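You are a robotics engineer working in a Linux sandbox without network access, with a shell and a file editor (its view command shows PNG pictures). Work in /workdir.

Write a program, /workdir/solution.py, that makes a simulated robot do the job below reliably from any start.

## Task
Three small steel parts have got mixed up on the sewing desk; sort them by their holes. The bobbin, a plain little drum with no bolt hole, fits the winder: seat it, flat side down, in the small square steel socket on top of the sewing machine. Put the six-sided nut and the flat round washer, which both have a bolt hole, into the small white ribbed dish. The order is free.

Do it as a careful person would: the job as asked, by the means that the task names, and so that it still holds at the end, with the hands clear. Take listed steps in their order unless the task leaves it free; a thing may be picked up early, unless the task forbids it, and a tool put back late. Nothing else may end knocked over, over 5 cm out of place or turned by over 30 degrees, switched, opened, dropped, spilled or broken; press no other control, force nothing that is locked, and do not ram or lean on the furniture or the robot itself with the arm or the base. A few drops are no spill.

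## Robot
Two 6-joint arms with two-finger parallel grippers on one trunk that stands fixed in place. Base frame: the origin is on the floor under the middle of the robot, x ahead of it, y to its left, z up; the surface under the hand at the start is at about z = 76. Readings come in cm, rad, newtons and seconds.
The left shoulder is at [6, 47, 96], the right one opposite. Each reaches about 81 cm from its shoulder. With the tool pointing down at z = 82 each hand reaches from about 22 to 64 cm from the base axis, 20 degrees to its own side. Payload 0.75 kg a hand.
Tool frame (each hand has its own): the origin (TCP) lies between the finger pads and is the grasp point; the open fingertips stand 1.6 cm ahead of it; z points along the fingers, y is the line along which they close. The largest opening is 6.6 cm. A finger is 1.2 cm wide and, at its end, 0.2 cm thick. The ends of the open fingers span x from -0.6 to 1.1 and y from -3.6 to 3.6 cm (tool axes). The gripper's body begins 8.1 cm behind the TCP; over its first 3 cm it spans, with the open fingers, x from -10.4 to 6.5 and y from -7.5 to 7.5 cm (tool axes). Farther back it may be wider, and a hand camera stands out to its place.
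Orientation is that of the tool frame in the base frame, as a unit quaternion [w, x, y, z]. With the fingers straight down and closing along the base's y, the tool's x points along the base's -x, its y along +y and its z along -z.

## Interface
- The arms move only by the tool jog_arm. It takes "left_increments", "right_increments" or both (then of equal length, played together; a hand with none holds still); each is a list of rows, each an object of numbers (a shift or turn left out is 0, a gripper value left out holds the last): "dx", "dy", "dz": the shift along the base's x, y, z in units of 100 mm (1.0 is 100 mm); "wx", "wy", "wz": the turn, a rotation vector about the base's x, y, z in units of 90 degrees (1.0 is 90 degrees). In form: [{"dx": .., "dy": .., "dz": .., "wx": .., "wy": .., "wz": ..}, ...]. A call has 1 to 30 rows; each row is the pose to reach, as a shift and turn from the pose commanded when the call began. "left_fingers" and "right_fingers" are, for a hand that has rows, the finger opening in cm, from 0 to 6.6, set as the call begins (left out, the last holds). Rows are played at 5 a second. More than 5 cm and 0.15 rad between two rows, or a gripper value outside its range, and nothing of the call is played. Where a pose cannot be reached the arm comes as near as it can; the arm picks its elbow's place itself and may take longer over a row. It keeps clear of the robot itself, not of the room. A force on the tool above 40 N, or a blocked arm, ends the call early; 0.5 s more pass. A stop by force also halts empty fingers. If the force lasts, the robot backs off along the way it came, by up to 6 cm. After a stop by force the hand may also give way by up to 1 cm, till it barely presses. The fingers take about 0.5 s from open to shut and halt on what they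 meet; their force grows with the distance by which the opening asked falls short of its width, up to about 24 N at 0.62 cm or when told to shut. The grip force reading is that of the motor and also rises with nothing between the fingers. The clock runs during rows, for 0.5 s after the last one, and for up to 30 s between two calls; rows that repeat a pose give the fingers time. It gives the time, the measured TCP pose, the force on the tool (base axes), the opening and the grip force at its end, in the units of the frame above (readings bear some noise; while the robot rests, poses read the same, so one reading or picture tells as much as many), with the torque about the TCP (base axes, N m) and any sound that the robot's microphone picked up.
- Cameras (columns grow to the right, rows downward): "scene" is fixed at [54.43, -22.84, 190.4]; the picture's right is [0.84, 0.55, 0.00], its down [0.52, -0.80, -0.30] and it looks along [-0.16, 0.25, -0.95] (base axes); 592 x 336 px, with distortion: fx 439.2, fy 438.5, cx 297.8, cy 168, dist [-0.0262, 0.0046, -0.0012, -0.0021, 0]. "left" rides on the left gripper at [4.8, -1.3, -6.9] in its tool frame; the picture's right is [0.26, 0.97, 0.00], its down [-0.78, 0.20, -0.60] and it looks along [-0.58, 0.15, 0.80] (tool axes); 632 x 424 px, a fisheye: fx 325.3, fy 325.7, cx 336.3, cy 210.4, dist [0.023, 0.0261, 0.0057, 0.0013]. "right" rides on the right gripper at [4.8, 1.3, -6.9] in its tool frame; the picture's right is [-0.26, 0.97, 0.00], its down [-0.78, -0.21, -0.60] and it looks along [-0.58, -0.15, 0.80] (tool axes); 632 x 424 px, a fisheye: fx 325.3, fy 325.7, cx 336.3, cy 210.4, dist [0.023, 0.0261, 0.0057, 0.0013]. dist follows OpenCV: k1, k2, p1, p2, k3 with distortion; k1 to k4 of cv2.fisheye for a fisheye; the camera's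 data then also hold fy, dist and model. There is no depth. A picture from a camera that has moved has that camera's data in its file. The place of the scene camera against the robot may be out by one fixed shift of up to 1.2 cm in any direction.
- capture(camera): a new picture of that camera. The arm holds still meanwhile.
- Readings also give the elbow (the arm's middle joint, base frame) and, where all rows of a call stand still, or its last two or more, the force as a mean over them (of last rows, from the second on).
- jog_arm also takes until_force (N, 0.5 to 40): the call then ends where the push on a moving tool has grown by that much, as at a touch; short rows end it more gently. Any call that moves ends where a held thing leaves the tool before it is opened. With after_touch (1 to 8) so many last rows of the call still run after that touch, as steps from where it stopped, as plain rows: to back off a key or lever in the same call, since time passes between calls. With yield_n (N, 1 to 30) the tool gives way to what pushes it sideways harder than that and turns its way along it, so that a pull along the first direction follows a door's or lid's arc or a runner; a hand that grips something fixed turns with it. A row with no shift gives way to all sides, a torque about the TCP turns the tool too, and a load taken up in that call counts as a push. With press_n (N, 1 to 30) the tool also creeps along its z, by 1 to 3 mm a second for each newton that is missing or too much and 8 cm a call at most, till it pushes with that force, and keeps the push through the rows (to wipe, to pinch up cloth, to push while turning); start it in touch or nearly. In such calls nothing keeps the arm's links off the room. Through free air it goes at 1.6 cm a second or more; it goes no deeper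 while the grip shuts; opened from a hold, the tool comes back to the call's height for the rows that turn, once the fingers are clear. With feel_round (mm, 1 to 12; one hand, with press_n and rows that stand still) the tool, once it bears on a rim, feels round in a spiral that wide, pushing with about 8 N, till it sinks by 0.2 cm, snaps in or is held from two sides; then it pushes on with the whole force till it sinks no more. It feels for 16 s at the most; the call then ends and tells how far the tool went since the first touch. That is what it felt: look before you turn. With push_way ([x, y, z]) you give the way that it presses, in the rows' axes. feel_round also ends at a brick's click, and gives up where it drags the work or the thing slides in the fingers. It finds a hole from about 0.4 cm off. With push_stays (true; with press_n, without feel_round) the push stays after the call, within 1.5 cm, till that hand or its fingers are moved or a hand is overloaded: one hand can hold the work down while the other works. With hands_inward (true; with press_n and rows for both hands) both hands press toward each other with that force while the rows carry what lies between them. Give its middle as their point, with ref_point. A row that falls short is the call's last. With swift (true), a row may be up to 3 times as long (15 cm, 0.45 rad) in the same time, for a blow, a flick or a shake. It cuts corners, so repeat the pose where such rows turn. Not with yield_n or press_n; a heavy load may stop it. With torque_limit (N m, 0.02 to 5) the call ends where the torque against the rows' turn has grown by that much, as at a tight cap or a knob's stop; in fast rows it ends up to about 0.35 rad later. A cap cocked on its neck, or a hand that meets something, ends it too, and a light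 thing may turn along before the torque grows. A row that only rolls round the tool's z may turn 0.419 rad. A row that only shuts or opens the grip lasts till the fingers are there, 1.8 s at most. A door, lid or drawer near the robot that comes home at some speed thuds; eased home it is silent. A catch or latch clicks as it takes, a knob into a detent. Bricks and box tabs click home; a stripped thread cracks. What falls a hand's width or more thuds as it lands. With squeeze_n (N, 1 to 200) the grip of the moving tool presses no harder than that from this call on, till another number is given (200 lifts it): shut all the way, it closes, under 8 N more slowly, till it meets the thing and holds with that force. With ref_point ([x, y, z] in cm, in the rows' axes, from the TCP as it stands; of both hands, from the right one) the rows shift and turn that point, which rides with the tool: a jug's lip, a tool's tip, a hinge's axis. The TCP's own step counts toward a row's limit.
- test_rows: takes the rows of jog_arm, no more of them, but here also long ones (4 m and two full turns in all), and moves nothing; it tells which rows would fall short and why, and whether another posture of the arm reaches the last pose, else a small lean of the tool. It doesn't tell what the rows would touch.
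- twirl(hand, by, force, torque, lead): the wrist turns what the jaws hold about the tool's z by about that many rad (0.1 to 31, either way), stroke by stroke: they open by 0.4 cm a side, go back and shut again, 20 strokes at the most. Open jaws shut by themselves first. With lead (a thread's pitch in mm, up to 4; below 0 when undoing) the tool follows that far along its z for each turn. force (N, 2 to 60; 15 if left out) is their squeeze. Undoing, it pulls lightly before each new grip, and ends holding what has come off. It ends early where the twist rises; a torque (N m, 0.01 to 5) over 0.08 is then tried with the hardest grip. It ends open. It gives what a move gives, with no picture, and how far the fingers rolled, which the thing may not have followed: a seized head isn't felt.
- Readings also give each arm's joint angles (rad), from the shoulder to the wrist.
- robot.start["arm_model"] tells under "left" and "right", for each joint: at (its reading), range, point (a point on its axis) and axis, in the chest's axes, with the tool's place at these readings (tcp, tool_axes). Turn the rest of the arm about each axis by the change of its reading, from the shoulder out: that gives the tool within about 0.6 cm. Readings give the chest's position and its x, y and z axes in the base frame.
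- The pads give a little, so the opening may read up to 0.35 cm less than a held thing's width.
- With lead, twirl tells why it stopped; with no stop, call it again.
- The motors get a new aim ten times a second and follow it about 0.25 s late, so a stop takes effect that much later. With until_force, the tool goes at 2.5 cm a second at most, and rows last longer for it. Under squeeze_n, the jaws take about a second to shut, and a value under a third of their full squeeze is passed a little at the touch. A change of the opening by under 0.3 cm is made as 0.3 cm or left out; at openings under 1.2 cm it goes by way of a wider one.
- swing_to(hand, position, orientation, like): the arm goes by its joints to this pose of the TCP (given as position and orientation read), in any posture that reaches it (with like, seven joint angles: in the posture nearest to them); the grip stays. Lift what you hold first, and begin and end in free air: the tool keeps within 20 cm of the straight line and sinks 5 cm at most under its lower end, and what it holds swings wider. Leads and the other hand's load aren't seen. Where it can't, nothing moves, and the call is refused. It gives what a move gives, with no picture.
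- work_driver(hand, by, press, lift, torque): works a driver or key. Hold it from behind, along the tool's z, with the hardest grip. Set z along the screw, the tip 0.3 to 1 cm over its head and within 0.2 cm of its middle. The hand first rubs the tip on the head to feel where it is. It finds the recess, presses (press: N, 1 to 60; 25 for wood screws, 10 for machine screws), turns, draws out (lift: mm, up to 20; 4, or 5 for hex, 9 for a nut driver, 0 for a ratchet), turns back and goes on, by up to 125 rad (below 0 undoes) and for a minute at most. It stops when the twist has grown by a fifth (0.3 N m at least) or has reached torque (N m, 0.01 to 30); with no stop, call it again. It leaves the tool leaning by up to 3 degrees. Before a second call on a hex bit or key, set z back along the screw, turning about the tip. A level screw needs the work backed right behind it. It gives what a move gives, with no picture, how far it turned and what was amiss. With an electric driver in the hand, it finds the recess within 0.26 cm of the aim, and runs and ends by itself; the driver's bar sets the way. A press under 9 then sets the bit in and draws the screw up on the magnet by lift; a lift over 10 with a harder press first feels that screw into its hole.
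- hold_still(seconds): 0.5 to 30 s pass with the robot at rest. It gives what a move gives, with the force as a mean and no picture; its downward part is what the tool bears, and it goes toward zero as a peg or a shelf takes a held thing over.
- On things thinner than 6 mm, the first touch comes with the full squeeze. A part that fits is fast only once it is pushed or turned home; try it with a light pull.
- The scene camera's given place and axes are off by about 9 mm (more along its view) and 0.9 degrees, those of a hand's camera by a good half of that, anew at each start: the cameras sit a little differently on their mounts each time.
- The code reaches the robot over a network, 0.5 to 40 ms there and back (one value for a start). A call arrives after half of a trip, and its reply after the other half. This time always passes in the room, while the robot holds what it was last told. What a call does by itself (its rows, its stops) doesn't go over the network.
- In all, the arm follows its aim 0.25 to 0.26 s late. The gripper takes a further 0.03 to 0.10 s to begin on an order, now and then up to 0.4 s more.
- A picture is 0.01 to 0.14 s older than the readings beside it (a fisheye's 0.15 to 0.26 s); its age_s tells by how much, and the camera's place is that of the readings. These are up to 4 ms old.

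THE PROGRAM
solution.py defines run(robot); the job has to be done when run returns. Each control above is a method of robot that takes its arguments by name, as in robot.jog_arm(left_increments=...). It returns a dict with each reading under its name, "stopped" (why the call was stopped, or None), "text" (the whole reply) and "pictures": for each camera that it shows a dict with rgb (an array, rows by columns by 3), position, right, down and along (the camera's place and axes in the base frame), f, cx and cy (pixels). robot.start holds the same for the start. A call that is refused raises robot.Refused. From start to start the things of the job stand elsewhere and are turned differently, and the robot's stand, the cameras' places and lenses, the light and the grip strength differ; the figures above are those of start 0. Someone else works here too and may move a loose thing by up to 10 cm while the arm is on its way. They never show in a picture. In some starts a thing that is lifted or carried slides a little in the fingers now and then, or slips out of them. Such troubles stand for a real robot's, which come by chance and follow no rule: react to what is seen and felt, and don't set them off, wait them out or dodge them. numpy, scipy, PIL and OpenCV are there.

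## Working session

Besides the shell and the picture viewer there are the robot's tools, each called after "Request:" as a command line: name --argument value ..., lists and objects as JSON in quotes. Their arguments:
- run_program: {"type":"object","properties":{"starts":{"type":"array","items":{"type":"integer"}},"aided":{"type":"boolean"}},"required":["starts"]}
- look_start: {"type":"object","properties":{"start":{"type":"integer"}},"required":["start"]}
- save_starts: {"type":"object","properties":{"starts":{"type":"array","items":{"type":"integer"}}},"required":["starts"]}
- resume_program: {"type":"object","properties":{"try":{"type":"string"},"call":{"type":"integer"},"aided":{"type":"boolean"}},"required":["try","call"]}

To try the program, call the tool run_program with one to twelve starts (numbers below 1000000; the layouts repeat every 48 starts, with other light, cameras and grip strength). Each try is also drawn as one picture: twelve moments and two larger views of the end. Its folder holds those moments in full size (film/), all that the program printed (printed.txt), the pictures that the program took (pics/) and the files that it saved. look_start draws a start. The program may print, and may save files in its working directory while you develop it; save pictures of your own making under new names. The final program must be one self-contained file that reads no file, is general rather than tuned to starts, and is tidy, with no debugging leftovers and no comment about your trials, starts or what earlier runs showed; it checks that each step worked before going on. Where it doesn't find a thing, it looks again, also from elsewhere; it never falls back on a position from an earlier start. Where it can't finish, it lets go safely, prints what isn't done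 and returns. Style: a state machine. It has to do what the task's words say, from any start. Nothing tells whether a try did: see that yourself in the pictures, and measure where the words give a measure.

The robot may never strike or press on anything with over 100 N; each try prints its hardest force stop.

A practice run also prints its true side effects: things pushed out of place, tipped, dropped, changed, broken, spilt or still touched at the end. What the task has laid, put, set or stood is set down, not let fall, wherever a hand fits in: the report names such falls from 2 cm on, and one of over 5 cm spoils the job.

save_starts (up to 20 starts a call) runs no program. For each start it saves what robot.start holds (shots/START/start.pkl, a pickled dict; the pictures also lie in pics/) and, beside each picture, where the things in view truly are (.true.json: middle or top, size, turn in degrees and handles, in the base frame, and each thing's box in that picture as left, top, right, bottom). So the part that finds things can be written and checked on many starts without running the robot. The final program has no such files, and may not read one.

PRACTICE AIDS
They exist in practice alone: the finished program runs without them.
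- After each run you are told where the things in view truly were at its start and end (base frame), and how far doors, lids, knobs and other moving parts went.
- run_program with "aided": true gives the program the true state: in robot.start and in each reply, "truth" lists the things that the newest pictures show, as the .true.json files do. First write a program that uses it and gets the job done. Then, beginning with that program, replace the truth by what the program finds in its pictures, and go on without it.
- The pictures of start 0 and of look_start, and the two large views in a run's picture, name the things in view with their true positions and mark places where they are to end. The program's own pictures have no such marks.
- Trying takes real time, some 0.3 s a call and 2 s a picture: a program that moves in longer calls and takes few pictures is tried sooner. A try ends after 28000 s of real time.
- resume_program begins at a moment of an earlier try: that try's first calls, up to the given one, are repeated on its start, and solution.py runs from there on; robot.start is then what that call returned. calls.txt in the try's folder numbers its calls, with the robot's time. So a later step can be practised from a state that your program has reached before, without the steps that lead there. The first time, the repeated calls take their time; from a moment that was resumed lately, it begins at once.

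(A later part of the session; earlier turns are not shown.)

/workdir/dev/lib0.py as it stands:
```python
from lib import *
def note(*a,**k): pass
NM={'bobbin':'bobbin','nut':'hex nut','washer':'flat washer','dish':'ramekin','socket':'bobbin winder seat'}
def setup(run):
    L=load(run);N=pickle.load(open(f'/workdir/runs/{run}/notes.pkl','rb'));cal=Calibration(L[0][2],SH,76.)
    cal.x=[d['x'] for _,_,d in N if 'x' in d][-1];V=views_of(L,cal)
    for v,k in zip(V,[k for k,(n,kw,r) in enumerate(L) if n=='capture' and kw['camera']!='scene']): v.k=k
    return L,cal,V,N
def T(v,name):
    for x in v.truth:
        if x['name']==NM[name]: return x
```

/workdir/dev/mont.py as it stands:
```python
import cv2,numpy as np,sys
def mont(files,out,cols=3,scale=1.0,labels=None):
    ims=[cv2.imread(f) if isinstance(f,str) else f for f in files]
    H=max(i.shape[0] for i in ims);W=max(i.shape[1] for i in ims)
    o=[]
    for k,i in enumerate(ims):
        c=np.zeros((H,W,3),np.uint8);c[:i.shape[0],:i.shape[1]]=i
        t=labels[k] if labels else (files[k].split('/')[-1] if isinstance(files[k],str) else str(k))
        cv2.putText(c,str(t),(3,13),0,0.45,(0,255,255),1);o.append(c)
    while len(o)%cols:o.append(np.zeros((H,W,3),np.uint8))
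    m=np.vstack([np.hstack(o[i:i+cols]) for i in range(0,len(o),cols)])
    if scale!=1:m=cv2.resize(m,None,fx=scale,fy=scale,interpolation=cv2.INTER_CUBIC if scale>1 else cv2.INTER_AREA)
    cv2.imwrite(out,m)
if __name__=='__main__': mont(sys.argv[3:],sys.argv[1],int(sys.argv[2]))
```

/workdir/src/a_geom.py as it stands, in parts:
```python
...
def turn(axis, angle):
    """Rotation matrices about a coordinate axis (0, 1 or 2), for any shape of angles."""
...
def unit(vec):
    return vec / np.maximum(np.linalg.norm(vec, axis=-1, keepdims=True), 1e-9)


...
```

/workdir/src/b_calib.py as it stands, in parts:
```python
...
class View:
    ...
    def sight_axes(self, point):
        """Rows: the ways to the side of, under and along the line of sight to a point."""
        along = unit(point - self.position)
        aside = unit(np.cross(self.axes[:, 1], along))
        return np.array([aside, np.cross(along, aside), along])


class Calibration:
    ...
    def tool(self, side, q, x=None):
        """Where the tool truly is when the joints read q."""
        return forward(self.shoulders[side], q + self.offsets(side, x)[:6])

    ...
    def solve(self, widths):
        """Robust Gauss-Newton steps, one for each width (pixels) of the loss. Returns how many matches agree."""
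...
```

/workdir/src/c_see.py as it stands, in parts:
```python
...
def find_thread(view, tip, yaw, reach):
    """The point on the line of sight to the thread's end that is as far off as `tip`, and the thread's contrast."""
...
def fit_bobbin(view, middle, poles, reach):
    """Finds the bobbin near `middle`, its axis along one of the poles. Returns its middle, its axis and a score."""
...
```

```bash
cd /workdir/dev && for f in lib.py thr.py mt.py terr.py summ.py vw.py hand.py tov.py t26.py tplan.py; do echo "=== $f"; cat $f; done
```

```text
=== lib.py
import sys,glob,time,os,pickle
sys.path.insert(0,'/workdir/dev')
from load import load,truth
exec(''.join(open(f).read() for f in sorted(glob.glob('/workdir/src/*.py'))))
np.set_printoptions(precision=2,suppress=True,linewidth=200)
SH={'left':np.array([6,47.,96]),'right':np.array([6,-47.,96])}
def views_of(L,cal):
    V=[];gap={'left':6.6,'right':6.6}
    for n,k,r in L[1:]:
        if isinstance(r,dict):
            for s in SIDES: gap[s]=r.get(s+'_finger_gap',gap[s])
        if n=='capture' and k['camera']!='scene':
            v=cal.view(k['camera'],r['pictures'][k['camera']],gap[k['camera']]);v.truth=r.get('truth',[]);V.append(v)
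    return V
RUNS=['009_start%d'%s for s in (1,2,3,5,8,11,14,19,23,29,34,45)]
def setup(run):
    L=load(run);cal=Calibration(L[0][2],SH,76.);cal.x=np.load(f'/workdir/runs/{run}/x.npy');V=views_of(L,cal)
    return L,cal,V
def tr(v,name):
    for x in v.truth:
        if x['name']==name: return np.array(x.get('centre') or x.get('top'))
def grid(c,half,res):
    g=np.arange(-half,half+1e-6,res);xx,yy=np.meshgrid(g,g);return np.stack([xx+c[0],yy+c[1],0*xx+c[2]],-1)
=== thr.py
from lib0 import *
def redness(rgb):
    r,g,b=np.moveaxis(rgb.astype(np.float32),-1,0);return (r-g-0.5*(g-b))/(r+g+b+20)
def tip_ray(v,tip,yaw,reach=0.8):
    red=redness(v.rgb);ray=unit(tip-v.position);a=unit(np.cross(ray,UP));b=np.cross(ray,a);along=turn(2,yaw)@[0,1,0]
    t=np.arange(-0.39,0.4,0.02)
    for r,c in((reach,0.04),(0.08,0.005)):
        g=np.arange(-r,r+c/2,c);P=(tip+g[:,None,None]*a+g[:,None]*b).reshape(-1,3)
        s=v.sample(red,P[:,None]+t[:,None]*along)@np.sign(t)/20;tip=P[s.argmax()]
    return tip,s.max()
def tri(E,D):
    A=np.eye(3)-D[:,:,None]*D[:,None];return np.linalg.solve(A.sum(0),np.einsum('nij,nj->i',A,E))
def obs(run):
    L,cal,V,N=setup(run);k0,so=[(k,x['socket']) for k,_,x in N if 'socket' in x][-1];tip=so[:3]+turn(2,so[3])@THREAD[0];O=[]
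    for v in V:
        if v.k>k0-9 and np.linalg.norm(v.position-tip)<25 and v.sample(v.free,tip[None])[0]>.5:
            p,s=tip_ray(v,tip,so[3])
            if s>.04: O.append((v,v.project(p),s))
    return L,cal,V,N,so,O
if __name__=='__main__':
  for d in sorted(glob.glob(f'/workdir/runs/{sys.argv[1]}_start*'),key=lambda s:int(s.split('start')[1])):
    run=d[14:]
    if 'socket' not in open(d+'/notes.txt').read(): continue
    L,cal,V,N,so,O=obs(run);E=np.array([v.position for v,_,_ in O]);D=np.array([v.rays(u) for v,u,_ in O]);X=tri(E[:3],D[:3])
    print(run,'tip in socket frame',(X-so[:3])@turn(2,so[3]))
    print('    ',' | '.join('%d s%.2f %s'%(v.k,s,((u-v.project(X))*np.linalg.norm(X-v.position)/325)) for v,u,s in O))
=== mt.py
from thr import *
def grain(rgb,blur=0.8,soft=0.03):
    level=np.log(rgb.astype(np.float32)+10)
    gx,gy=(ndimage.gaussian_filter(level,(blur,blur,0),order) for order in((0,1,0),(1,0,0)))
    xx,yy,xy=(gx*gx).mean(2),(gy*gy).mean(2),(gx*gy).mean(2)
    return np.dstack([xx-yy,2*xy])/((xx+yy+soft**2)**0.75*(xx+yy+0.3**2)**0.25)[...,None]
def grain2(rgb,blur=0.8,soft=0.03):
    level=np.log(rgb.astype(np.float32)+10)
    gx,gy=(ndimage.gaussian_filter(level,(blur,blur,0),order) for order in((0,1,0),(1,0,0)))
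    xx,yy,xy=(gx*gx).mean(2),(gy*gy).mean(2),(gx*gy).mean(2)
    return np.dstack([xx-yy,2*xy])/(xx+yy+soft**2)[...,None]
def line_match(v,field,points,tangents,shifts):
    d=unit(v.project(points+0.01*tangents)-v.project(points));w=np.c_[d[:,1]**2-d[:,0]**2,-2*d[:,0]*d[:,1]]
    return (v.sample(field,points+shifts[:,None])*w).sum(-1).mean(-1)
def grid3(r,c):
    return np.stack(np.meshgrid(*[np.arange(-round(a/c),round(a/c)+1)*c for a in np.broadcast_to(r,3)]),-1).reshape(-1,3)
def bobbin_lines(eye,R=1.04,TH=0.12,H=1.2):
    n=ring(1.0,count=40);near=n@unit(eye*[1,1,0])>0
    P=[n*R+H*UP,(n*R+(H-TH)*UP)[near],(n*R+TH*UP),(n*R)[near]];Nn=[n,n[near],n,n[near]]
    P,Nn=np.vstack(P),np.vstack(Nn)
    s=(H-P[:,2])/(eye[2]-P[:,2]);hid=(np.linalg.norm((P+s[:,None]*(eye-P))[:,:2],axis=1)<R-0.02)&(P[:,2]<0.5)
    return P[~hid],np.cross(UP,Nn[~hid])
def fit_held(v,place,R=1.04,TH=.12,H=1.2,depth=0.4):
    f=grain(v.rgb);ray=unit(place+.6*UP-v.position);a=unit(np.cross(ray,UP));B=np.array([a,np.cross(ray,a),ray])
    P,Tn=bobbin_lines(v.position-place,R,TH,H)
    for r,c in(((.5,.7,0),.04),((.06,.06,depth),.02)):
        g=grid3(r,c)@B;s=line_match(v,f,place+P,Tn,g);place=place+g[s.argmax()]
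    return place,s.max(),B
if __name__=='__main__':
  from crop import crop
  from mont import mont
  tl=[]
  for s in (0,1,5,7,15,39,40):
    run='016_start%d'%s;L,cal,V,N,so,O=obs(run);k1,held=[(k,x['held']) for k,_,x in N if 'held' in x][-1]
    E=np.array([v.position for v,_,_ in O]);D=np.array([v.rays(u) for v,u,_ in O]);pre=np.array([v.k<k1 for v,_,_ in O]);X=tri(E[pre],D[pre])
    S=np.array([T(v,'socket') for v in V if T(v,'socket')][-1]['top']);Rm=turn(2,so[3])
    for v,u,_ in O:
        if k1<v.k<k1+7:
            tcp,ax=cal.tool(v.side,v.q);b=tcp+ax@held;true=np.array(T(v,'bobbin')['centre'])-.6*UP-S
            tip=v.position+v.rays(u)*np.linalg.norm(X-v.position)
            p0,s0,B=fit_held(v,b,depth=0);p,sc,B=fit_held(v,b)
            print(s,v.k,'tri',(true-b+X)@Rm,'img',(true-p0+tip)@Rm,'size',(true-p+tip)@Rm,'d',(p-b)@B.T,'%.2f'%sc)
    v=[v for v in V if k1<v.k<k1+7][-1];tl.append(crop(v,p+.6*UP,55,3.4,[(p+bobbin_lines(v.position-p)[0],(0,255,0))]))
  mont(tl,'../pics/m0.png',4)
=== terr.py
from lib0 import *
for d in sorted(glob.glob(f'/workdir/runs/{sys.argv[1]}_start*'),key=lambda s:int(s.split('start')[1])):
    run=d[14:];L,cal,V,N=setup(run)
    so=[(k,x['socket']) for k,_,x in N if 'socket' in x]
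    if not so: continue
    k0,so=so[-1];k1,held=[(k,x['held']) for k,_,x in N if 'held' in x][-1]
    S=[T(v,'socket') for v in V if T(v,'socket')][-1]['top'];o='%s held %s'%(run[9:],held[[0,2]])
    for v in V:
        if v.k>k1 and v.gap<2.2 and T(v,'bobbin'):
            tcp,ax=cal.tool(v.side,v.q);b=T(v,'bobbin');pred=tcp+ax@held+.6*UP-so[:3];true=np.array(b['centre'])-S
            o+=' | %d h%.1f e%s t%d'%(v.k,true[2]-.6,(true-pred)@turn(2,so[3]),b['tilt'])
    print(o)
=== summ.py
from lib0 import *
import re
def last(L,name):
    for n,k,r in L[::-1]:
        if isinstance(r,dict):
            for x in r.get('truth',[]):
                if x['name']==NM[name]: return x
for d in sorted(glob.glob(f'/workdir/runs/{sys.argv[1]}_start*'),key=lambda s:int(s.split('start')[1])):
    L=pickle.load(open(d+'/rec.pkl','rb'));txt=open(d+'/notes.txt').read();o=d.split('start')[1]+': %d calls'%len(L)
    try:
        b,s,w,n,dd=[last(L,k) for k in('bobbin','socket','washer','nut','dish')]
        o+=' b %s t%s w %s n %s'%(np.array(b['centre'])-s['top'],b['tilt'],np.array(w['centre'])-dd['centre'],np.array(n['centre'])-dd['centre'])
    except Exception as e: pass
    o+=' ins %d lower %d'%(txt.count('  insert'),txt.count('  lower'))
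    for m in re.findall(r'(\[\d+\] (?:SETBACK|shift) .{0,45}|\w+Error.*)',txt): o+='\n      '+m
    print(o)
=== vw.py
from lib0 import *
from mont import mont
run=sys.argv[1];L,cal,V,N=setup(run);idx=[int(a) for a in sys.argv[3:]]
if len(idx)==2 and idx[1]<0: idx=[v.k for v in V if idx[0]<=v.k<=-idx[1]]
ims=[v.rgb[...,::-1].copy() for v in V if v.k in idx]
mont(ims,'../pics/m0.png',int(sys.argv[2]),labels=[str(v.k) for v in V if v.k in idx],scale=min(1,3/int(sys.argv[2])*0.8))
print([v.k for v in V])
=== hand.py
from lib0 import *
from mont import mont
from crop import crop
tiles=[];lab=[]
for a in sys.argv[1:]:
    run,rest=a.split(':',1);L,cal,V,N=setup(run)
    for k in rest.split(','):
        v=min(V,key=lambda v:abs(v.k-int(k)));tcp,ax=cal.tool(v.side,v.q)
        tiles.append(crop(v,tcp+ax[:,2]*1.0,80,2.2));lab.append('%s:%d g%.2f'%(run[9:],v.k,v.gap))
mont(tiles,'../pics/m0.png',4,labels=lab)
=== tov.py
from lib0 import *
from crop import crop
from mont import mont
def sq(r,z): 
    t=np.linspace(-r,r,14);return np.vstack([np.c_[t,0*t+s*r,0*t+z] for s in(-1,1)]+[np.c_[0*t+s*r,t,0*t+z] for s in(-1,1)])
tl=[];lab=[]
for a in sys.argv[1:]:
    run,rest=a.split(':');L,cal,V,N=setup(run)
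    so=[x['socket'] for k,_,x in N if 'socket' in x][-1];k1,held=[(k,x['held']) for k,_,x in N if 'held' in x][-1]
    g=[v for v in V if v.k==k1][0];up=cal.tool(g.side,g.q)[1][2]
    for k in map(int,rest.split(',')):
        v=[v for v in V if v.k==k][0];tcp,ax=cal.tool(v.side,v.q);b=tcp+ax@held;R=Rotation.align_vectors([ax@up],[UP])[0].as_matrix()
        m=[(so[:3]+np.vstack([sq(1.25,.6),sq(1.55,.6)])@turn(2,so[3]).T,(0,255,0)),(so[:3]+THREAD[:8]@turn(2,so[3]).T,(255,0,0))]
        if v.gap<2.3: m.append((b+np.vstack([ring(1.04,0,24),ring(1.04,1.2,24)])@R.T,(0,255,255)))
        tl.append(crop(v,(so[:3]+b)/2+.6*UP if v.gap<2.3 else so[:3]+.6*UP,85,3,m));lab.append(run[9:]+':%d'%k)
mont(tl,'../pics/m0.png',3,labels=lab)
=== t26.py
from lib0 import *
for s in (0,1,5,7,15,23,39,40):
    L,cal,V,N=setup('016_start%d'%s);ks=[k for k,_,d in N if d.get('state')=='choose']
    for v in V:
        if v.k in ks and T(v,'dish') and v.gap>6 and v.k>45:
            c=np.array(T(v,'dish')['centre'])
            if np.linalg.norm(v.position-c)>27: continue
            d,sc=fit_on_desk(v,'dish',np.r_[c[:2],cal.desk]);o='%d:%d'%(s,v.k);t=time.time()
            for n in PARTS:
                p,sc=find_part(v,n,d[:3]+DISH_FLOOR*UP,3.8-SHAPES[n].radius);x=T(v,n);there=x and np.linalg.norm(np.subtract(x['centre'],c))<4
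                o+='  %s %.2f %s'%(n[0],sc,'(IN err %.1f)'%np.linalg.norm((p-d[:3]-x['centre']+c)[:2]) if there else '            ')
            print(o,'%.1fs'%(time.time()-t))
=== tplan.py
from lib import *
from layouts import things
def note(*a,**k): pass
class Fake:
    def __init__(s,n): s.start=pickle.load(open(f'/workdir/shots/{n}/start.pkl','rb'))
def make(s):
    T=things(s);job=Job(Fake(s));c=lambda n:np.array(T[n][0].get('centre') or T[n][0].get('top'))
    job.room.machine=np.r_[c('bobbin winder seat'),np.radians(T['bobbin winder seat'][0]['yaw']+90)]
    for n,m in {'bobbin':'bobbin','nut':'hex nut','washer':'flat washer','dish':'ramekin'}.items(): job.room.things[n]=np.r_[c(m)[:2],76,np.radians(T[m][0]['yaw']+30)]
    for side,a in job.arms.items(): a.q=survey_posture(side,*SURVEY[0])
    return job
def hl(axes): return 'h%4.0f l%3.0f'%(np.degrees(np.arctan2(-axes[0,1],axes[1,1])),np.degrees(np.arcsin(-axes[2,0])))
if __name__=='__main__':
  for s in map(int,sys.argv[1:]) if sys.argv[1:] else range(48):
    job=make(s);o='%2d'%s;t=time.time()
    for part in ('washer','nut','bobbin'):
        job.part=part;job.goal='socket' if part=='bobbin' else 'dish';B={side:job.best_grasp(side) for side in SIDES};side=min(B,key=lambda k:B[k][0]);c,tcp,axes=B[side]
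        o+=' | %s %s %4.1f %s'%(part[0],side[0],c,hl(axes))
        if not np.isfinite(c): continue
        q=job.calibration.joints(side,withdrawn(tcp,axes,HOVER),axes)
        try:
            n1=len(job.room.route(side,job.arms[side].q,q,4));del job.room.things[part]
            t2,a2,c2=job.onward(side,job.calibration.joints(side,tcp,axes)[None],lean_of(axes)[None]);k=c2.argmin()
            if part!='bobbin': job.in_dish[part]=(t2[k]+a2[k]@[.27,0,1.5]-job.room.things['dish'][:3])*[1,1,0]
            r=np.vstack([q,job.room.route(side,q,job.calibration.joints(side,withdrawn(t2[k],a2[k],HOVER),a2[k]),2)])
            a=job.arms[side];n=a.lengths(np.vstack([np.linspace(x,y,6) for x,y in zip(r,r[1:])])).sum()/.8/5
            o+=' > %s r%d%d %.1fs'%(hl(a2[k]),n1,len(r)-1,n)
        except Setback as e: o+=' '+str(e)
    print(o,'sep %.1f'%np.linalg.norm(np.subtract(*job.in_dish.values())) if len(job.in_dish)==2 else '','%.0fs'%(time.time()-t),flush=True)
```

```bash
cd /workdir && ls runs | tail -30; cat runs/016_*0/notes.txt | head -150
```

```text
009_start3
009_start34
009_start45
009_start5
009_start8
010_start11
010_start3
011_start3
012_start1
012_start3
012_start39
013_start1
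013_start39
014_start39
015_start0
015_start1
015_start15
015_start23
015_start3
015_start39
015_start5
015_start7
016_start0
016_start1
016_start15
016_start23
016_start39
016_start40
016_start5
016_start7
[0] == survey
[36] agreed 8342 votes 4.8 machine [ 52.5    8.   102.15   0.  ] {'dish', 'nut', 'bobbin', 'washer'}
[36] == choose
[36] washer [ inf 10.7]
[36] == approach
[40] refit washer [ 0.03 -0.07  0.    0.  ] 0.99
[42] refit washer [ 0.02 -0.02  0.   -0.  ] 0.99
[42] == grasp
[44]   lower 0.50 [-0.05  0.03  0.64] 0.00
[45]   lower 0.50 [-0.05  0.04  0.26] 0.00
[46]   lower 0.30 [-0.04  0.04  0.15] 0.19
[47]   lower 0.30 [-0.03  0.09  0.16] 0.50
[48]   lower 0.30 [0.04 0.08 0.17] 0.81
[48] down [0.04 0.08 0.17] lean -15
[50] gap 2.66 [0.55 0.02 0.14]
[51] == carry
[52] == deliver
[53] refit dish [ 0.13 -0.16  0.   -0.  ] 0.98
[54] at [-0.03 -0.07 -0.14] lean -10
[55] refit dish [ 0.01 -0.05  0.   -0.  ] 0.97
[62] == choose
[62] nut [ inf 6.54]
[62] == approach
[66] refit nut [ 0.05 -0.07  0.    0.03] 0.99
[68] refit nut [ 0.03 -0.04 -0.    0.01] 0.99
[68] == grasp
[70]   lower 0.50 [0.08 0.03 0.81] 0.00
[71]   lower 0.50 [0.1  0.05 0.32] 0.00
[72]   lower 0.32 [0.16 0.13 0.24] 0.24
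[73]   lower 0.00 [0.12 0.06 0.05] 0.05
[73] down [0.12 0.06 0.05] lean -15
[75] gap 1.61 [ 0.14 -0.02 -0.08]
[76] == carry
[77] == deliver
[78] refit dish [-0.07  0.    0.   -0.  ] 0.97
[79] at [-0.11  0.02 -0.06] lean -20
[80] refit dish [ 0.01 -0.06  0.    0.  ] 0.85
[87] == choose
[87] bobbin [7.2 inf]
[89] == inspect
[97] socket [ 0.08 -0.02  0.08  0.  ] 1.19
[97] == approach
[99] refit bobbin [0.01 0.   0.   0.  ] 0.99
[102] refit bobbin [-0.02 -0.01 -0.   -0.  ] 0.96
[104] refit bobbin [ 0.04  0.02 -0.    0.  ] 0.92
[104] joint fit [-0.01 -0.   -0.03 -0.  ]
[104] == grasp
[106]   lower 0.50 [-0.    0.01  0.64] 0.00
[107]   lower 0.50 [-0.04  0.08  0.12] 0.00
[108]   lower 0.12 [-0.08  0.16 -0.1 ] 0.00
[108] down [-0.08  0.16 -0.1 ] lean 40
[110] gap 1.98 [-0.04  0.25 -0.18]
[111] == carry
[113] == seat
[116] seat q [-33.29  32.6   51.28 -24.29  68.98  43.37] lean 40
[116]   insert [ 0.04 -0.18  1.95] 0.00 0 F27
[117]   insert [ 0.13 -0.46  2.2 ] 0.00 0 F7
[118]   insert [ 0.05 -0.36  1.04] 0.00 0 F15
[119]   insert [-0.01 -0.26  0.64] 0.00 0 F24
[120]   insert [-0.02 -0.32  0.71] 0.07 0 F27
[121]   insert [ 0.03 -0.27  0.74] 0.10 0 F26
[122]   insert [-0.02 -0.17  0.59] 0.00 0 F31
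[123]   insert [-0.08 -0.21  0.63] 0.43 0 F29
[124]   insert [-0.09 -0.16  0.52] 0.33 0 F30
[125]   insert [-0.09 -0.16  0.52] 0.33 0 F9
[126]   insert [0.03 0.09 0.5 ] 0.31 0 F6
[127]   insert [0.03 0.09 0.5 ] 0.31 0 F2
[128]   insert [0.05 0.12 0.48] 0.29 0 F7
[129]   insert [0.07 0.15 0.47] 0.61 0 F9
[130]   insert [0.06 0.09 0.46] 0.60 0 F6
[131]   insert [0.17 0.11 0.22] 0.67 0 F12
[141] == choose
[141] == finish
[0] == survey
[36] agreed 5221 votes 5.0 machine [ 49.5  -32.   101.76  -0.79] {'bobbin', 'dish', 'nut', 'washer'}
[36] == choose
[36] washer [inf 6.8]
[36] == approach
[39] refit washer [-0.   -0.05 -0.    0.  ] 0.99
[41] refit washer [ 0.01  0.02  0.   -0.  ] 0.99
[41] == grasp
[43]   lower 0.50 [ 0.05 -0.01  0.88] 0.00
[44]   lower 0.50 [-0.07 -0.    0.32] 0.00
[45]   lower 0.32 [-0.03  0.    0.11] 0.11
[46]   lower 0.30 [0.01 0.   0.11] 0.41
[48] shift the right arm was stopped (stopped in row 3 (right hand): the force on the tool passed its limit at 40 N (the readings are from after the stop); the commanded pose is now the measured one)
[48]   lower 0.30 [ 0.   -0.    0.11] 0.71
[48] down [ 0.   -0.    0.11] lean -5
[50] gap 2.69 [-0.01  0.01  0.1 ]
[51] == carry
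[52] == deliver
[53] refit dish [ 0.57 -0.26  0.    0.  ] 0.00
[53] SETBACK the dish is not where it was
[53] == recover
[53] == search
[55] SETBACK the right arm was stopped (stopped in row 9 (right hand): the held thing left the tool; the commanded pose is now the measured one)
[55] == recover
[57] == choose
[57] == search
[59] == choose
[59] washer [ inf 6.09]
[59] == approach
[62] refit washer [ 0.06 -0.02 -0.   -0.  ] 0.99
[64] refit washer [ 0.01 -0.01 -0.   -0.  ] 0.99
[64] == grasp
[66]   lower 0.50 [0.07 0.04 0.78] 0.00
[67]   lower 0.50 [-0.    0.04  0.32] 0.00
[68]   lower 0.32 [0.02 0.04 0.06] 0.06
[69]   lower 0.30 [ 0.02 -0.01  0.06] 0.36
[71] shift the right arm was stopped (stopped in row 3 (right hand): the force on the tool passed its limit at 43 N (the readings are from after the stop); the commanded pose is now the measured one)
[71]   lower 0.30 [-0.03  0.01  0.05] 0.65
[72]   lower 0.30 [-0.03  0.01  0.05] 0.95
[72] down [-0.03  0.01  0.05] lean -5
[74] gap 2.65 [ 0.12 -0.03  0.05]
[75] == carry
[76] == deliver
[77] refit dish [ 0.13 -0.06  0.    0.  ] 0.98
[78] at [0.14 0.02 0.04] lean -10
[79] refit dish [ 0.02 -0.02  0.   -0.  ] 0.96
[86] == choose
[86] nut [ inf 6.99]
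[86] == approach
[90] refit nut [-0.06 -0.13  0.    0.09] 1.00
[92] refit nut [0.02 0.01 0.   0.  ] 0.99
[92] == grasp
[94]   lower 0.50 [-0.07 -0.02  0.61] 0.00
[95]   lower 0.50 [-0.05 -0.09  0.05] 0.00
[95] down [-0.05 -0.09  0.05] lean -20
[97] gap 1.6 [-0.07 -0.13  0.05]
[98] == carry
[99] == deliver
[100] refit dish [-0.16 -0.04  0.    0.  ] 0.98
[101] at [-0.05  0.15  0.07] lean -20
[102] refit dish [-0.05 -0.02  0.   -0.  ] 0.00
[102] SETBACK the dish is not where it was
[102] == recover
[104] == search
[106] == carry
[107] == deliver
[108] refit dish [-0.06  0.02  0.   -0.  ] 0.98
[109] at [-0.01  0.06 -0.07] lean -20
[110] refit dish [-0.    0.03 -0.   -0.  ] 0.99
[117] == choose
[117] bobbin [ inf 3.62]
[117] == inspect
[123] socket [0.01 0.16 0.12 0.  ] 1.41
[123] == approach
[126] refit bobbin [-0.11 -0.21  0.    0.  ] 0.99
[129] refit bobbin [0.02 0.01 0.   0.  ] 0.99
[131] refit bobbin [ 0.01  0.    0.   -0.  ] 0.99
```

```bash
cd /workdir/dev && cat ../runs/016_start40/notes.txt | head -90; python vw.py 016_start40 4 45 -110
```

```text
[0] == survey
[36] agreed 5221 votes 5.0 machine [ 49.5  -32.   101.76  -0.79] {'bobbin', 'dish', 'nut', 'washer'}
[36] == choose
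[36] washer [inf 6.8]
[36] == approach
[39] refit washer [-0.   -0.05 -0.    0.  ] 0.99
[41] refit washer [ 0.01  0.02  0.   -0.  ] 0.99
[41] == grasp
[43]   lower 0.50 [ 0.05 -0.01  0.88] 0.00
[44]   lower 0.50 [-0.07 -0.    0.32] 0.00
[45]   lower 0.32 [-0.03  0.    0.11] 0.11
[46]   lower 0.30 [0.01 0.   0.11] 0.41
[48] shift the right arm was stopped (stopped in row 3 (right hand): the force on the tool passed its limit at 40 N (the readings are from after the stop); the commanded pose is now the measured one)
[48]   lower 0.30 [ 0.   -0.    0.11] 0.71
[48] down [ 0.   -0.    0.11] lean -5
[50] gap 2.69 [-0.01  0.01  0.1 ]
[51] == carry
[52] == deliver
[53] refit dish [ 0.57 -0.26  0.    0.  ] 0.00
[53] SETBACK the dish is not where it was
[53] == recover
[53] == search
[55] SETBACK the right arm was stopped (stopped in row 9 (right hand): the held thing left the tool; the commanded pose is now the measured one)
[55] == recover
[57] == choose
[57] == search
[59] == choose
[59] washer [ inf 6.09]
[59] == approach
[62] refit washer [ 0.06 -0.02 -0.   -0.  ] 0.99
[64] refit washer [ 0.01 -0.01 -0.   -0.  ] 0.99
[64] == grasp
[66]   lower 0.50 [0.07 0.04 0.78] 0.00
[67]   lower 0.50 [-0.    0.04  0.32] 0.00
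[68]   lower 0.32 [0.02 0.04 0.06] 0.06
[69]   lower 0.30 [ 0.02 -0.01  0.06] 0.36
[71] shift the right arm was stopped (stopped in row 3 (right hand): the force on the tool passed its limit at 43 N (the readings are from after the stop); the commanded pose is now the measured one)
[71]   lower 0.30 [-0.03  0.01  0.05] 0.65
[72]   lower 0.30 [-0.03  0.01  0.05] 0.95
[72] down [-0.03  0.01  0.05] lean -5
[74] gap 2.65 [ 0.12 -0.03  0.05]
[75] == carry
[76] == deliver
[77] refit dish [ 0.13 -0.06  0.    0.  ] 0.98
[78] at [0.14 0.02 0.04] lean -10
[79] refit dish [ 0.02 -0.02  0.   -0.  ] 0.96
[86] == choose
[86] nut [ inf 6.99]
[86] == approach
[90] refit nut [-0.06 -0.13  0.    0.09] 1.00
[92] refit nut [0.02 0.01 0.   0.  ] 0.99
[92] == grasp
[94]   lower 0.50 [-0.07 -0.02  0.61] 0.00
[95]   lower 0.50 [-0.05 -0.09  0.05] 0.00
[95] down [-0.05 -0.09  0.05] lean -20
[97] gap 1.6 [-0.07 -0.13  0.05]
[98] == carry
[99] == deliver
[100] refit dish [-0.16 -0.04  0.    0.  ] 0.98
[101] at [-0.05  0.15  0.07] lean -20
[102] refit dish [-0.05 -0.02  0.   -0.  ] 0.00
[102] SETBACK the dish is not where it was
[102] == recover
[104] == search
[106] == carry
[107] == deliver
[108] refit dish [-0.06  0.02  0.   -0.  ] 0.98
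[109] at [-0.01  0.06 -0.07] lean -20
[110] refit dish [-0.    0.03 -0.   -0.  ] 0.99
[117] == choose
[117] bobbin [ inf 3.62]
[117] == inspect
[123] socket [0.01 0.16 0.12 0.  ] 1.41
[123] == approach
[126] refit bobbin [-0.11 -0.21  0.    0.  ] 0.99
[129] refit bobbin [0.02 0.01 0.   0.  ] 0.99
[131] refit bobbin [ 0.01  0.    0.   -0.  ] 0.99
[131] joint fit [-0.01 -0.01  0.02 -0.  ]
[131] == grasp
[133]   lower 0.50 [-0.06 -0.09  0.69] 0.00
[134]   lower 0.50 [-0.16 -0.16  0.12] 0.00
[135]   lower 0.00 [-0.21 -0.16  0.06] 0.00
[136]   lower 0.00 [-0.15  0.01 -0.06] 0.00
[136] down [-0.15  0.01 -0.06] lean -15
[138] gap 1.95 [-0.13  0.06 -0.02]
[139] == carry
[141] == seat
[144] seat q [ 15.7   10.2   77.58   8.19  79.7  147.02] lean -15
[144]   insert [-0.27 -0.09  2.22] 0.00 0 F5
[145]   insert [-0.2  -0.08  1.72] 0.00 0 F9
[4, 6, 8, 10, 12, 14, 16, 18, 21, 23, 25, 27, 29, 31, 33, 35, 39, 41, 51, 53, 59, 62, 64, 75, 77, 79, 81, 86, 90, 92, 98, 100, 102, 106, 108, 110, 112, 117, 119, 121, 123, 126, 129, 131, 139, 142, 144, 154, 156, 161]
```

View /workdir/pics/m0.png

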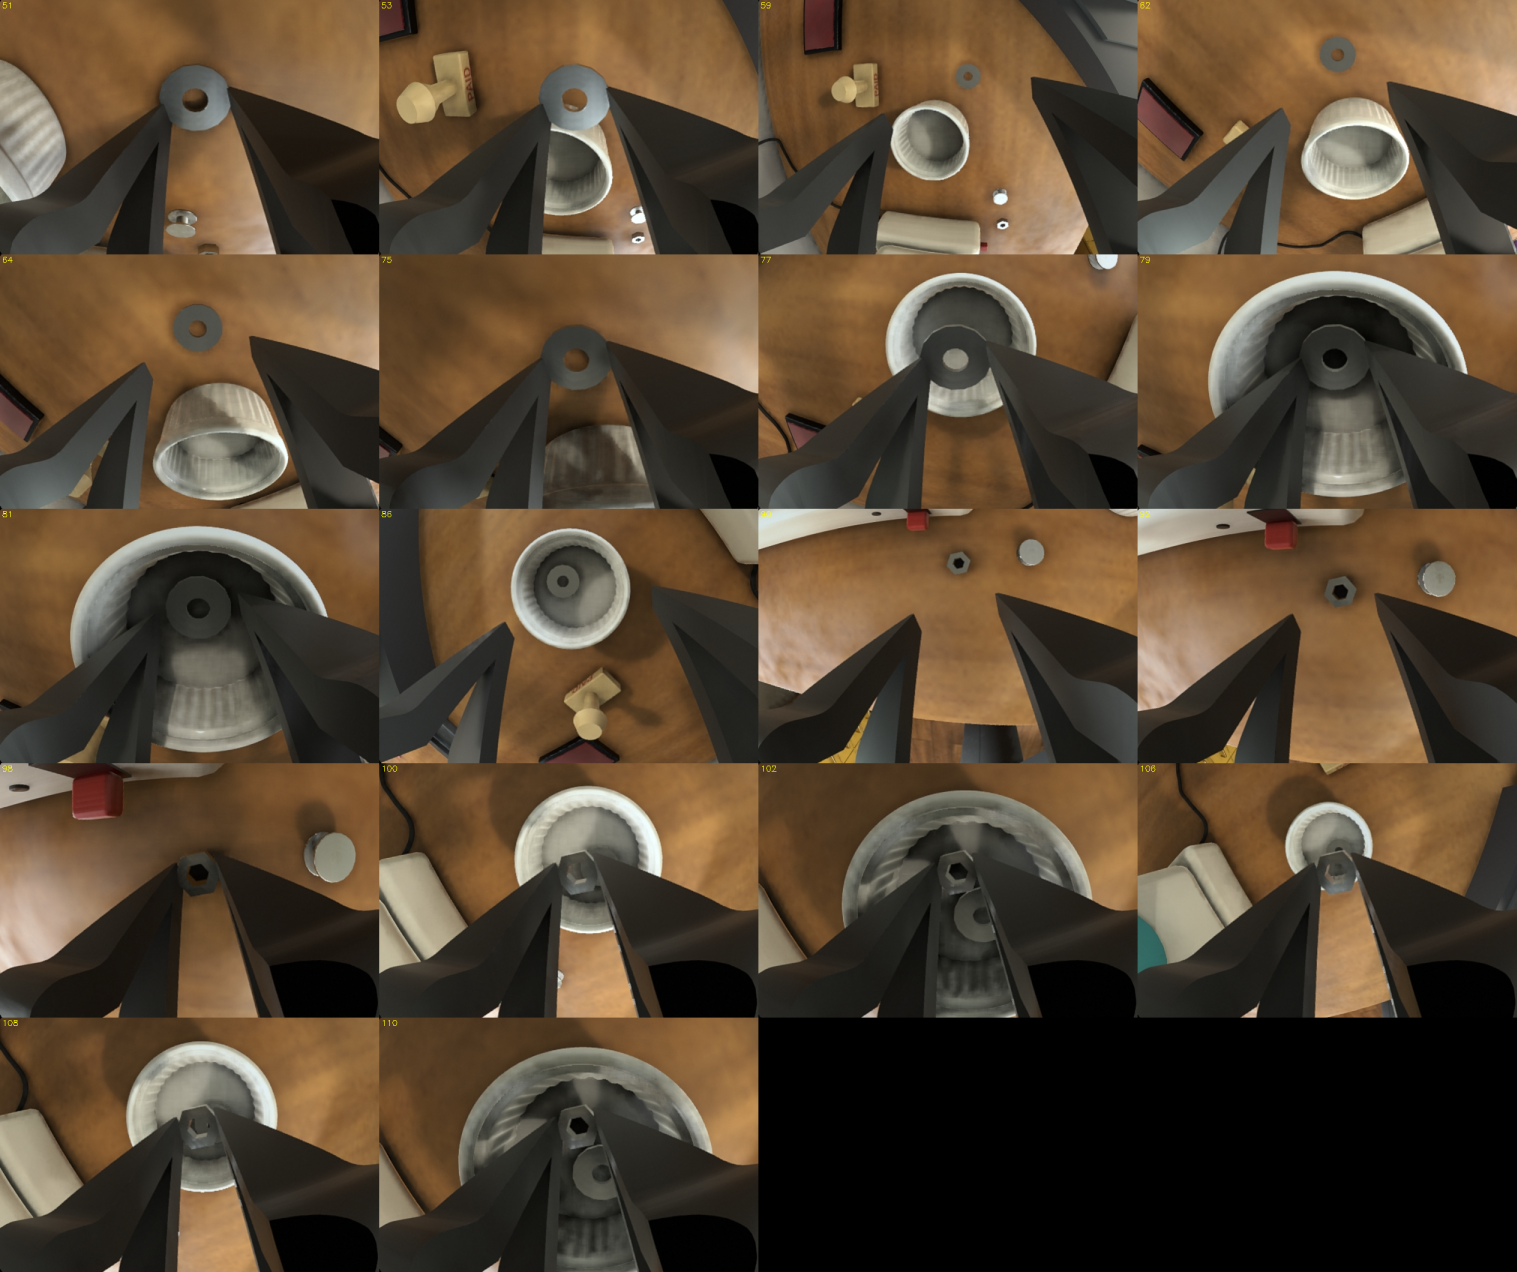

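```bash
cd /workdir/dev && cat > t27.py <<'EOF'
from lib0 import *
TIP=np.array([-0.2,0.97,1.5])
def tri(E,D):
    A=np.eye(3)-D[:,:,None]*D[:,None];return np.linalg.solve(A.sum(0),np.einsum('nij,nj->i',A,E))
for pre in sys.argv[1:]:
  for d in sorted(glob.glob(f'/workdir/runs/{pre}_start*'),key=lambda s:int(s.split('start')[1])):
    run=d[14:]
    if '== seat' not in open(d+'/notes.txt').read(): continue
    L,cal,V,N=setup(run);k0,so=[(k,x['socket']) for k,_,x in N if 'socket' in x][-1];k1,held=[(k,x['held']) for k,_,x in N if 'held' in x][-1]
    Rm=turn(2,so[3]);I=[v for v in V if v.k<=k0][-3:];F=[find_thread(v,so[:3]+Rm@TIP,so[3],0.5) for v in I]
    E=np.array([v.position for v in I]);D=unit(np.array([f[0] for f in F])-E);X=tri(E,D)
    print(run,'tip-rim',(X-so[:3])@Rm-TIP,'contr',np.array([f[1] for f in F]),'pass',np.linalg.norm(np.cross(X-E,D),axis=1))
    S=np.array([T(v,'socket') for v in V if T(v,'socket')][-1]['top'])
    g=[v for v in V if v.k==k1][0];up=cal.tool(g.side,g.q)[1][2]
    for v in V:
        if v.k>k1 and v.gap<2.3 and T(v,'bobbin'):
            t=time.time();tcp,ax=cal.tool(v.side,v.q);b=tcp+ax@(held+.6*up);true=np.array(T(v,'bobbin')['centre'])-S
            tip,c=find_thread(v,X,so[3],0.5)
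            poles=np.array([ax@turn(1,a)@up for a in np.radians(np.arange(-20,21,4))])
            m,pole,sc=fit_bobbin(v,b,poles,(0.5,0.6,0.3))
            print('   %d h%.2f'%(v.k,true[2]-.6),'old',(true-(b-so[:3]))@Rm,'tri',(true-(b-X+Rm@TIP))@Rm,'new',(true-(m-tip+Rm@TIP))@Rm,'c %.2f sc %.2f'%(c,sc),'tilt %.0f/%d'%(np.degrees(np.arccos(pole[2])),T(v,'bobbin')['tilt']),'dtip',(tip-X)@Rm,'db',(m-b)@v.sight_axes(b).T,'%.1fs'%(time.time()-t))
EOF
python t27.py 016 015
```

```text
016_start0 tip-rim [-0.02  0.02 -0.09] contr [0.23 0.06 0.14] pass [0.12 0.02 0.1 ]
   114 h3.20 old [-0.07 -0.22 -0.02] tri [-0.09 -0.2  -0.12] new [-0.03 -0.02 -0.03] c 0.19 sc 0.42 tilt 0/1 dtip [0.28 0.07 0.04] db [0.15 0.05 0.18] 0.1s
   116 h2.00 old [-0.06 -0.2  -0.04] tri [-0.08 -0.18 -0.13] new [ 0.03 -0.02 -0.07] c 0.25 sc 0.44 tilt 1/1 dtip [0.3  0.11 0.03] db [0.15 0.05 0.12] 0.1s
   132 h0.30 old [-0.11 -0.2   0.03] tri [-0.13 -0.18 -0.06] new [ 0.01 -0.1  -0.02] c 0.18 sc 0.37 tilt 4/5 dtip [0.3  0.1  0.04] db [0.15 0.05 0.03] 0.1s
   135 h-0.00 old [-0.09 -0.27 -0.29] tri [-0.12 -0.25 -0.38] new [-0.56 -0.59  0.34] c 0.21 sc 0.30 tilt 4/0 dtip [-0.33 -0.36  0.49] db [ 0.13 -0.16  0.15] 0.1s
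016_start1 tip-rim [-0.05  0.11  0.15] contr [0.19 0.05 0.14] pass [0.03 0.05 0.05]
   208 h3.10 old [ 0.08 -0.11 -0.11] tri [ 0.03 -0.    0.04] new [-0.    0.05 -0.  ] c 0.17 sc 0.41 tilt 0/1 dtip [-0.03 -0.   -0.01] db [-0.03  0.05  0.03] 0.1s
   210 h2.00 old [ 0.17 -0.12 -0.13] tri [ 0.12 -0.02  0.02] new [ 0.04  0.07 -0.  ] c 0.27 sc 0.45 tilt 0/0 dtip [-0.04 -0.   -0.02] db [0.   0.05 0.09] 0.1s
   238 h0.20 old [ 0.09 -0.16 -0.18] tri [ 0.04 -0.05 -0.03] new [ 0.01 -0.01 -0.06] c 0.14 sc 0.43 tilt 0/0 dtip [-0.03 -0.01  0.  ] db [-0.03  0.05  0.03] 0.1s
   241 h-0.00 old [ 0.11 -0.18 -0.48] tri [ 0.06 -0.07 -0.33] new [0.03 0.01 0.01] c 0.15 sc 0.38 tilt 0/0 dtip [-0.03 -0.01 -0.01] db [ 0.02 -0.28  0.24] 0.1s
016_start5 tip-rim [-0.01  0.02 -0.12] contr [0.22 0.06 0.16] pass [0.08 0.02 0.07]
   133 h3.60 old [ 0.   -0.1   0.07] tri [-0.01 -0.07 -0.05] new [-0.07  0.13  0.1 ] c 0.19 sc 0.46 tilt 0/1 dtip [ 0.08 -0.01  0.05] db [0.03 0.05 0.27] 0.1s
   135 h2.00 old [-0.02 -0.12 -0.01] tri [-0.03 -0.1  -0.12] new [-0.08  0.05  0.  ] c 0.24 sc 0.50 tilt 0/1 dtip [ 0.07 -0.02  0.06] db [0.03 0.05 0.21] 0.1s
   144 h0.20 old [ 0.02 -0.18  0.08] tri [ 0.01 -0.16 -0.04] new [ 0.01 -0.12 -0.03] c 0.22 sc 0.32 tilt 8/11 dtip [ 0.08 -0.01  0.08] db [0.03 0.1  0.03] 0.1s
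016_start7 tip-rim [ 0.05  0.03 -0.37] contr [0.16 0.04 0.15] pass [0.18 0.2  0.11]
   117 h3.60 old [-0.07  0.01 -0.02] tri [-0.02  0.04 -0.39] new [-0.08  0.09  0.04] c 0.14 sc 0.30 tilt 1/1 dtip [ 0.07 -0.18  0.29] db [ 0.03 -0.03  0.3 ] 0.1s
   119 h2.00 old [-0.   -0.01 -0.03] tri [ 0.05  0.02 -0.41] new [-0.01  0.11 -0.02] c 0.17 sc 0.33 tilt 1/0 dtip [ 0.09 -0.13  0.24] db [ 0.05 -0.03  0.3 ] 0.1s
   127 h0.20 old [-0.04 -0.04  0.02] tri [ 0.01 -0.01 -0.35] new [-0.02 -0.06  0.04] c 0.17 sc 0.24 tilt 1/1 dtip [ 0.05 -0.12  0.31] db [ 0.04 -0.03  0.12] 0.1s
016_start15 tip-rim [ 0.05  0.02 -0.14] contr [0.23 0.11 0.2 ] pass [0.06 0.06 0.04]
   112 h3.10 old [-0.25  0.03  0.07] tri [-0.2   0.05 -0.06] new [-0.06 -0.03 -0.06] c 0.20 sc 0.38 tilt 1/0 dtip [ 0.16  0.12 -0.02] db [ 0.13 -0.05 -0.15] 0.1s
   114 h2.20 old [-0.23  0.05  0.08] tri [-0.18  0.07 -0.06] new [ 0.01  0.02 -0.04] c 0.21 sc 0.37 tilt 1/0 dtip [ 0.2   0.14 -0.01] db [ 0.12 -0.05 -0.15] 0.1s
   123 h0.20 old [-0.14 -0.03  0.06] tri [-0.1  -0.01 -0.08] new [-0.12  0.29  0.01] c 0.25 sc 0.31 tilt 16/15 dtip [0.19 0.13 0.  ] db [0.1  0.03 0.27] 0.1s
016_start39 tip-rim [ 0.05  0.1  -0.24] contr [0.16 0.06 0.1 ] pass [0.12 0.06 0.06]
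   112 h3.10 old [-0.06 -0.25  0.06] tri [-0.01 -0.16 -0.17] new [-0.   -0.   -0.02] c 0.19 sc 0.34 tilt 1/1 dtip [0.18 0.06 0.08] db [0.1  0.   0.18] 0.1s
   114 h2.20 old [-0.08 -0.25  0.07] tri [-0.03 -0.15 -0.16] new [ 0.02  0.01 -0.01] c 0.24 sc 0.34 tilt 1/1 dtip [0.2  0.09 0.09] db [ 0.1  -0.    0.15] 0.1s
   136 h0.30 old [-0.03 -0.34  0.23] tri [ 0.02 -0.25 -0.01] new [ 0.05  0.04 -0.12] c 0.16 sc 0.28 tilt 17/17 dtip [ 0.23  0.17 -0.06] db [0.08 0.12 0.18] 0.1s
016_start40 tip-rim [-0.16  0.06 -0.12] contr [0.11 0.21 0.15] pass [0.05 0.04 0.07]
   142 h3.80 old [0.16 0.11 0.06] tri [ 0.    0.16 -0.06] new [0.01 0.   0.09] c 0.21 sc 0.50 tilt 1/0 dtip [ 0.06 -0.06 -0.01] db [ 0.05 -0.15  0.12] 0.1s
   144 h2.20 old [0.24 0.08 0.02] tri [ 0.08  0.14 -0.1 ] new [ 0.07 -0.04  0.04] c 0.23 sc 0.48 tilt 1/1 dtip [ 0.05 -0.07  0.  ] db [ 0.05 -0.15  0.09] 0.1s
   154 h0.40 old [0.23 0.13 0.04] tri [ 0.07  0.19 -0.08] new [0.09 0.03 0.05] c 0.29 sc 0.59 tilt 1/1 dtip [ 0.07 -0.05 -0.01] db [ 0.05 -0.15  0.09] 0.1s
015_start5 tip-rim [ 0.   -0.01 -0.12] contr [0.22 0.07 0.14] pass [0.07 0.01 0.06]
   221 h-18.60 old [-0.02  0.13  0.1 ] tri [-0.01  0.12 -0.01] new [ 0.43 -0.06 -0.58] c 0.00 sc 0.53 tilt 1/1 dtip [ 0.43 -0.29 -0.54] db [0.05 0.08 0.06] 0.1s
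   223 h8.70 old [-0.04 -0.02  0.06] tri [-0.04 -0.03 -0.06] new [ 0.01  0.04 -0.08] c 0.11 sc 0.45 tilt 1/0 dtip [ 0.12  0.05 -0.  ] db [0.05 0.05 0.03] 0.1s
   225 h4.30 old [-0.06  0.04  0.07] tri [-0.06  0.02 -0.05] new [-0.04  0.07 -0.05] c 0.18 sc 0.44 tilt 0/0 dtip [0.09 0.03 0.02] db [0.05 0.05 0.03] 0.1s
   232 h0.30 old [-0.07 -0.01  0.06] tri [-0.07 -0.03 -0.05] new [-0.    0.03 -0.04] c 0.27 sc 0.39 tilt 1/1 dtip [0.13 0.04 0.03] db [0.05 0.05 0.03] 0.1s
```

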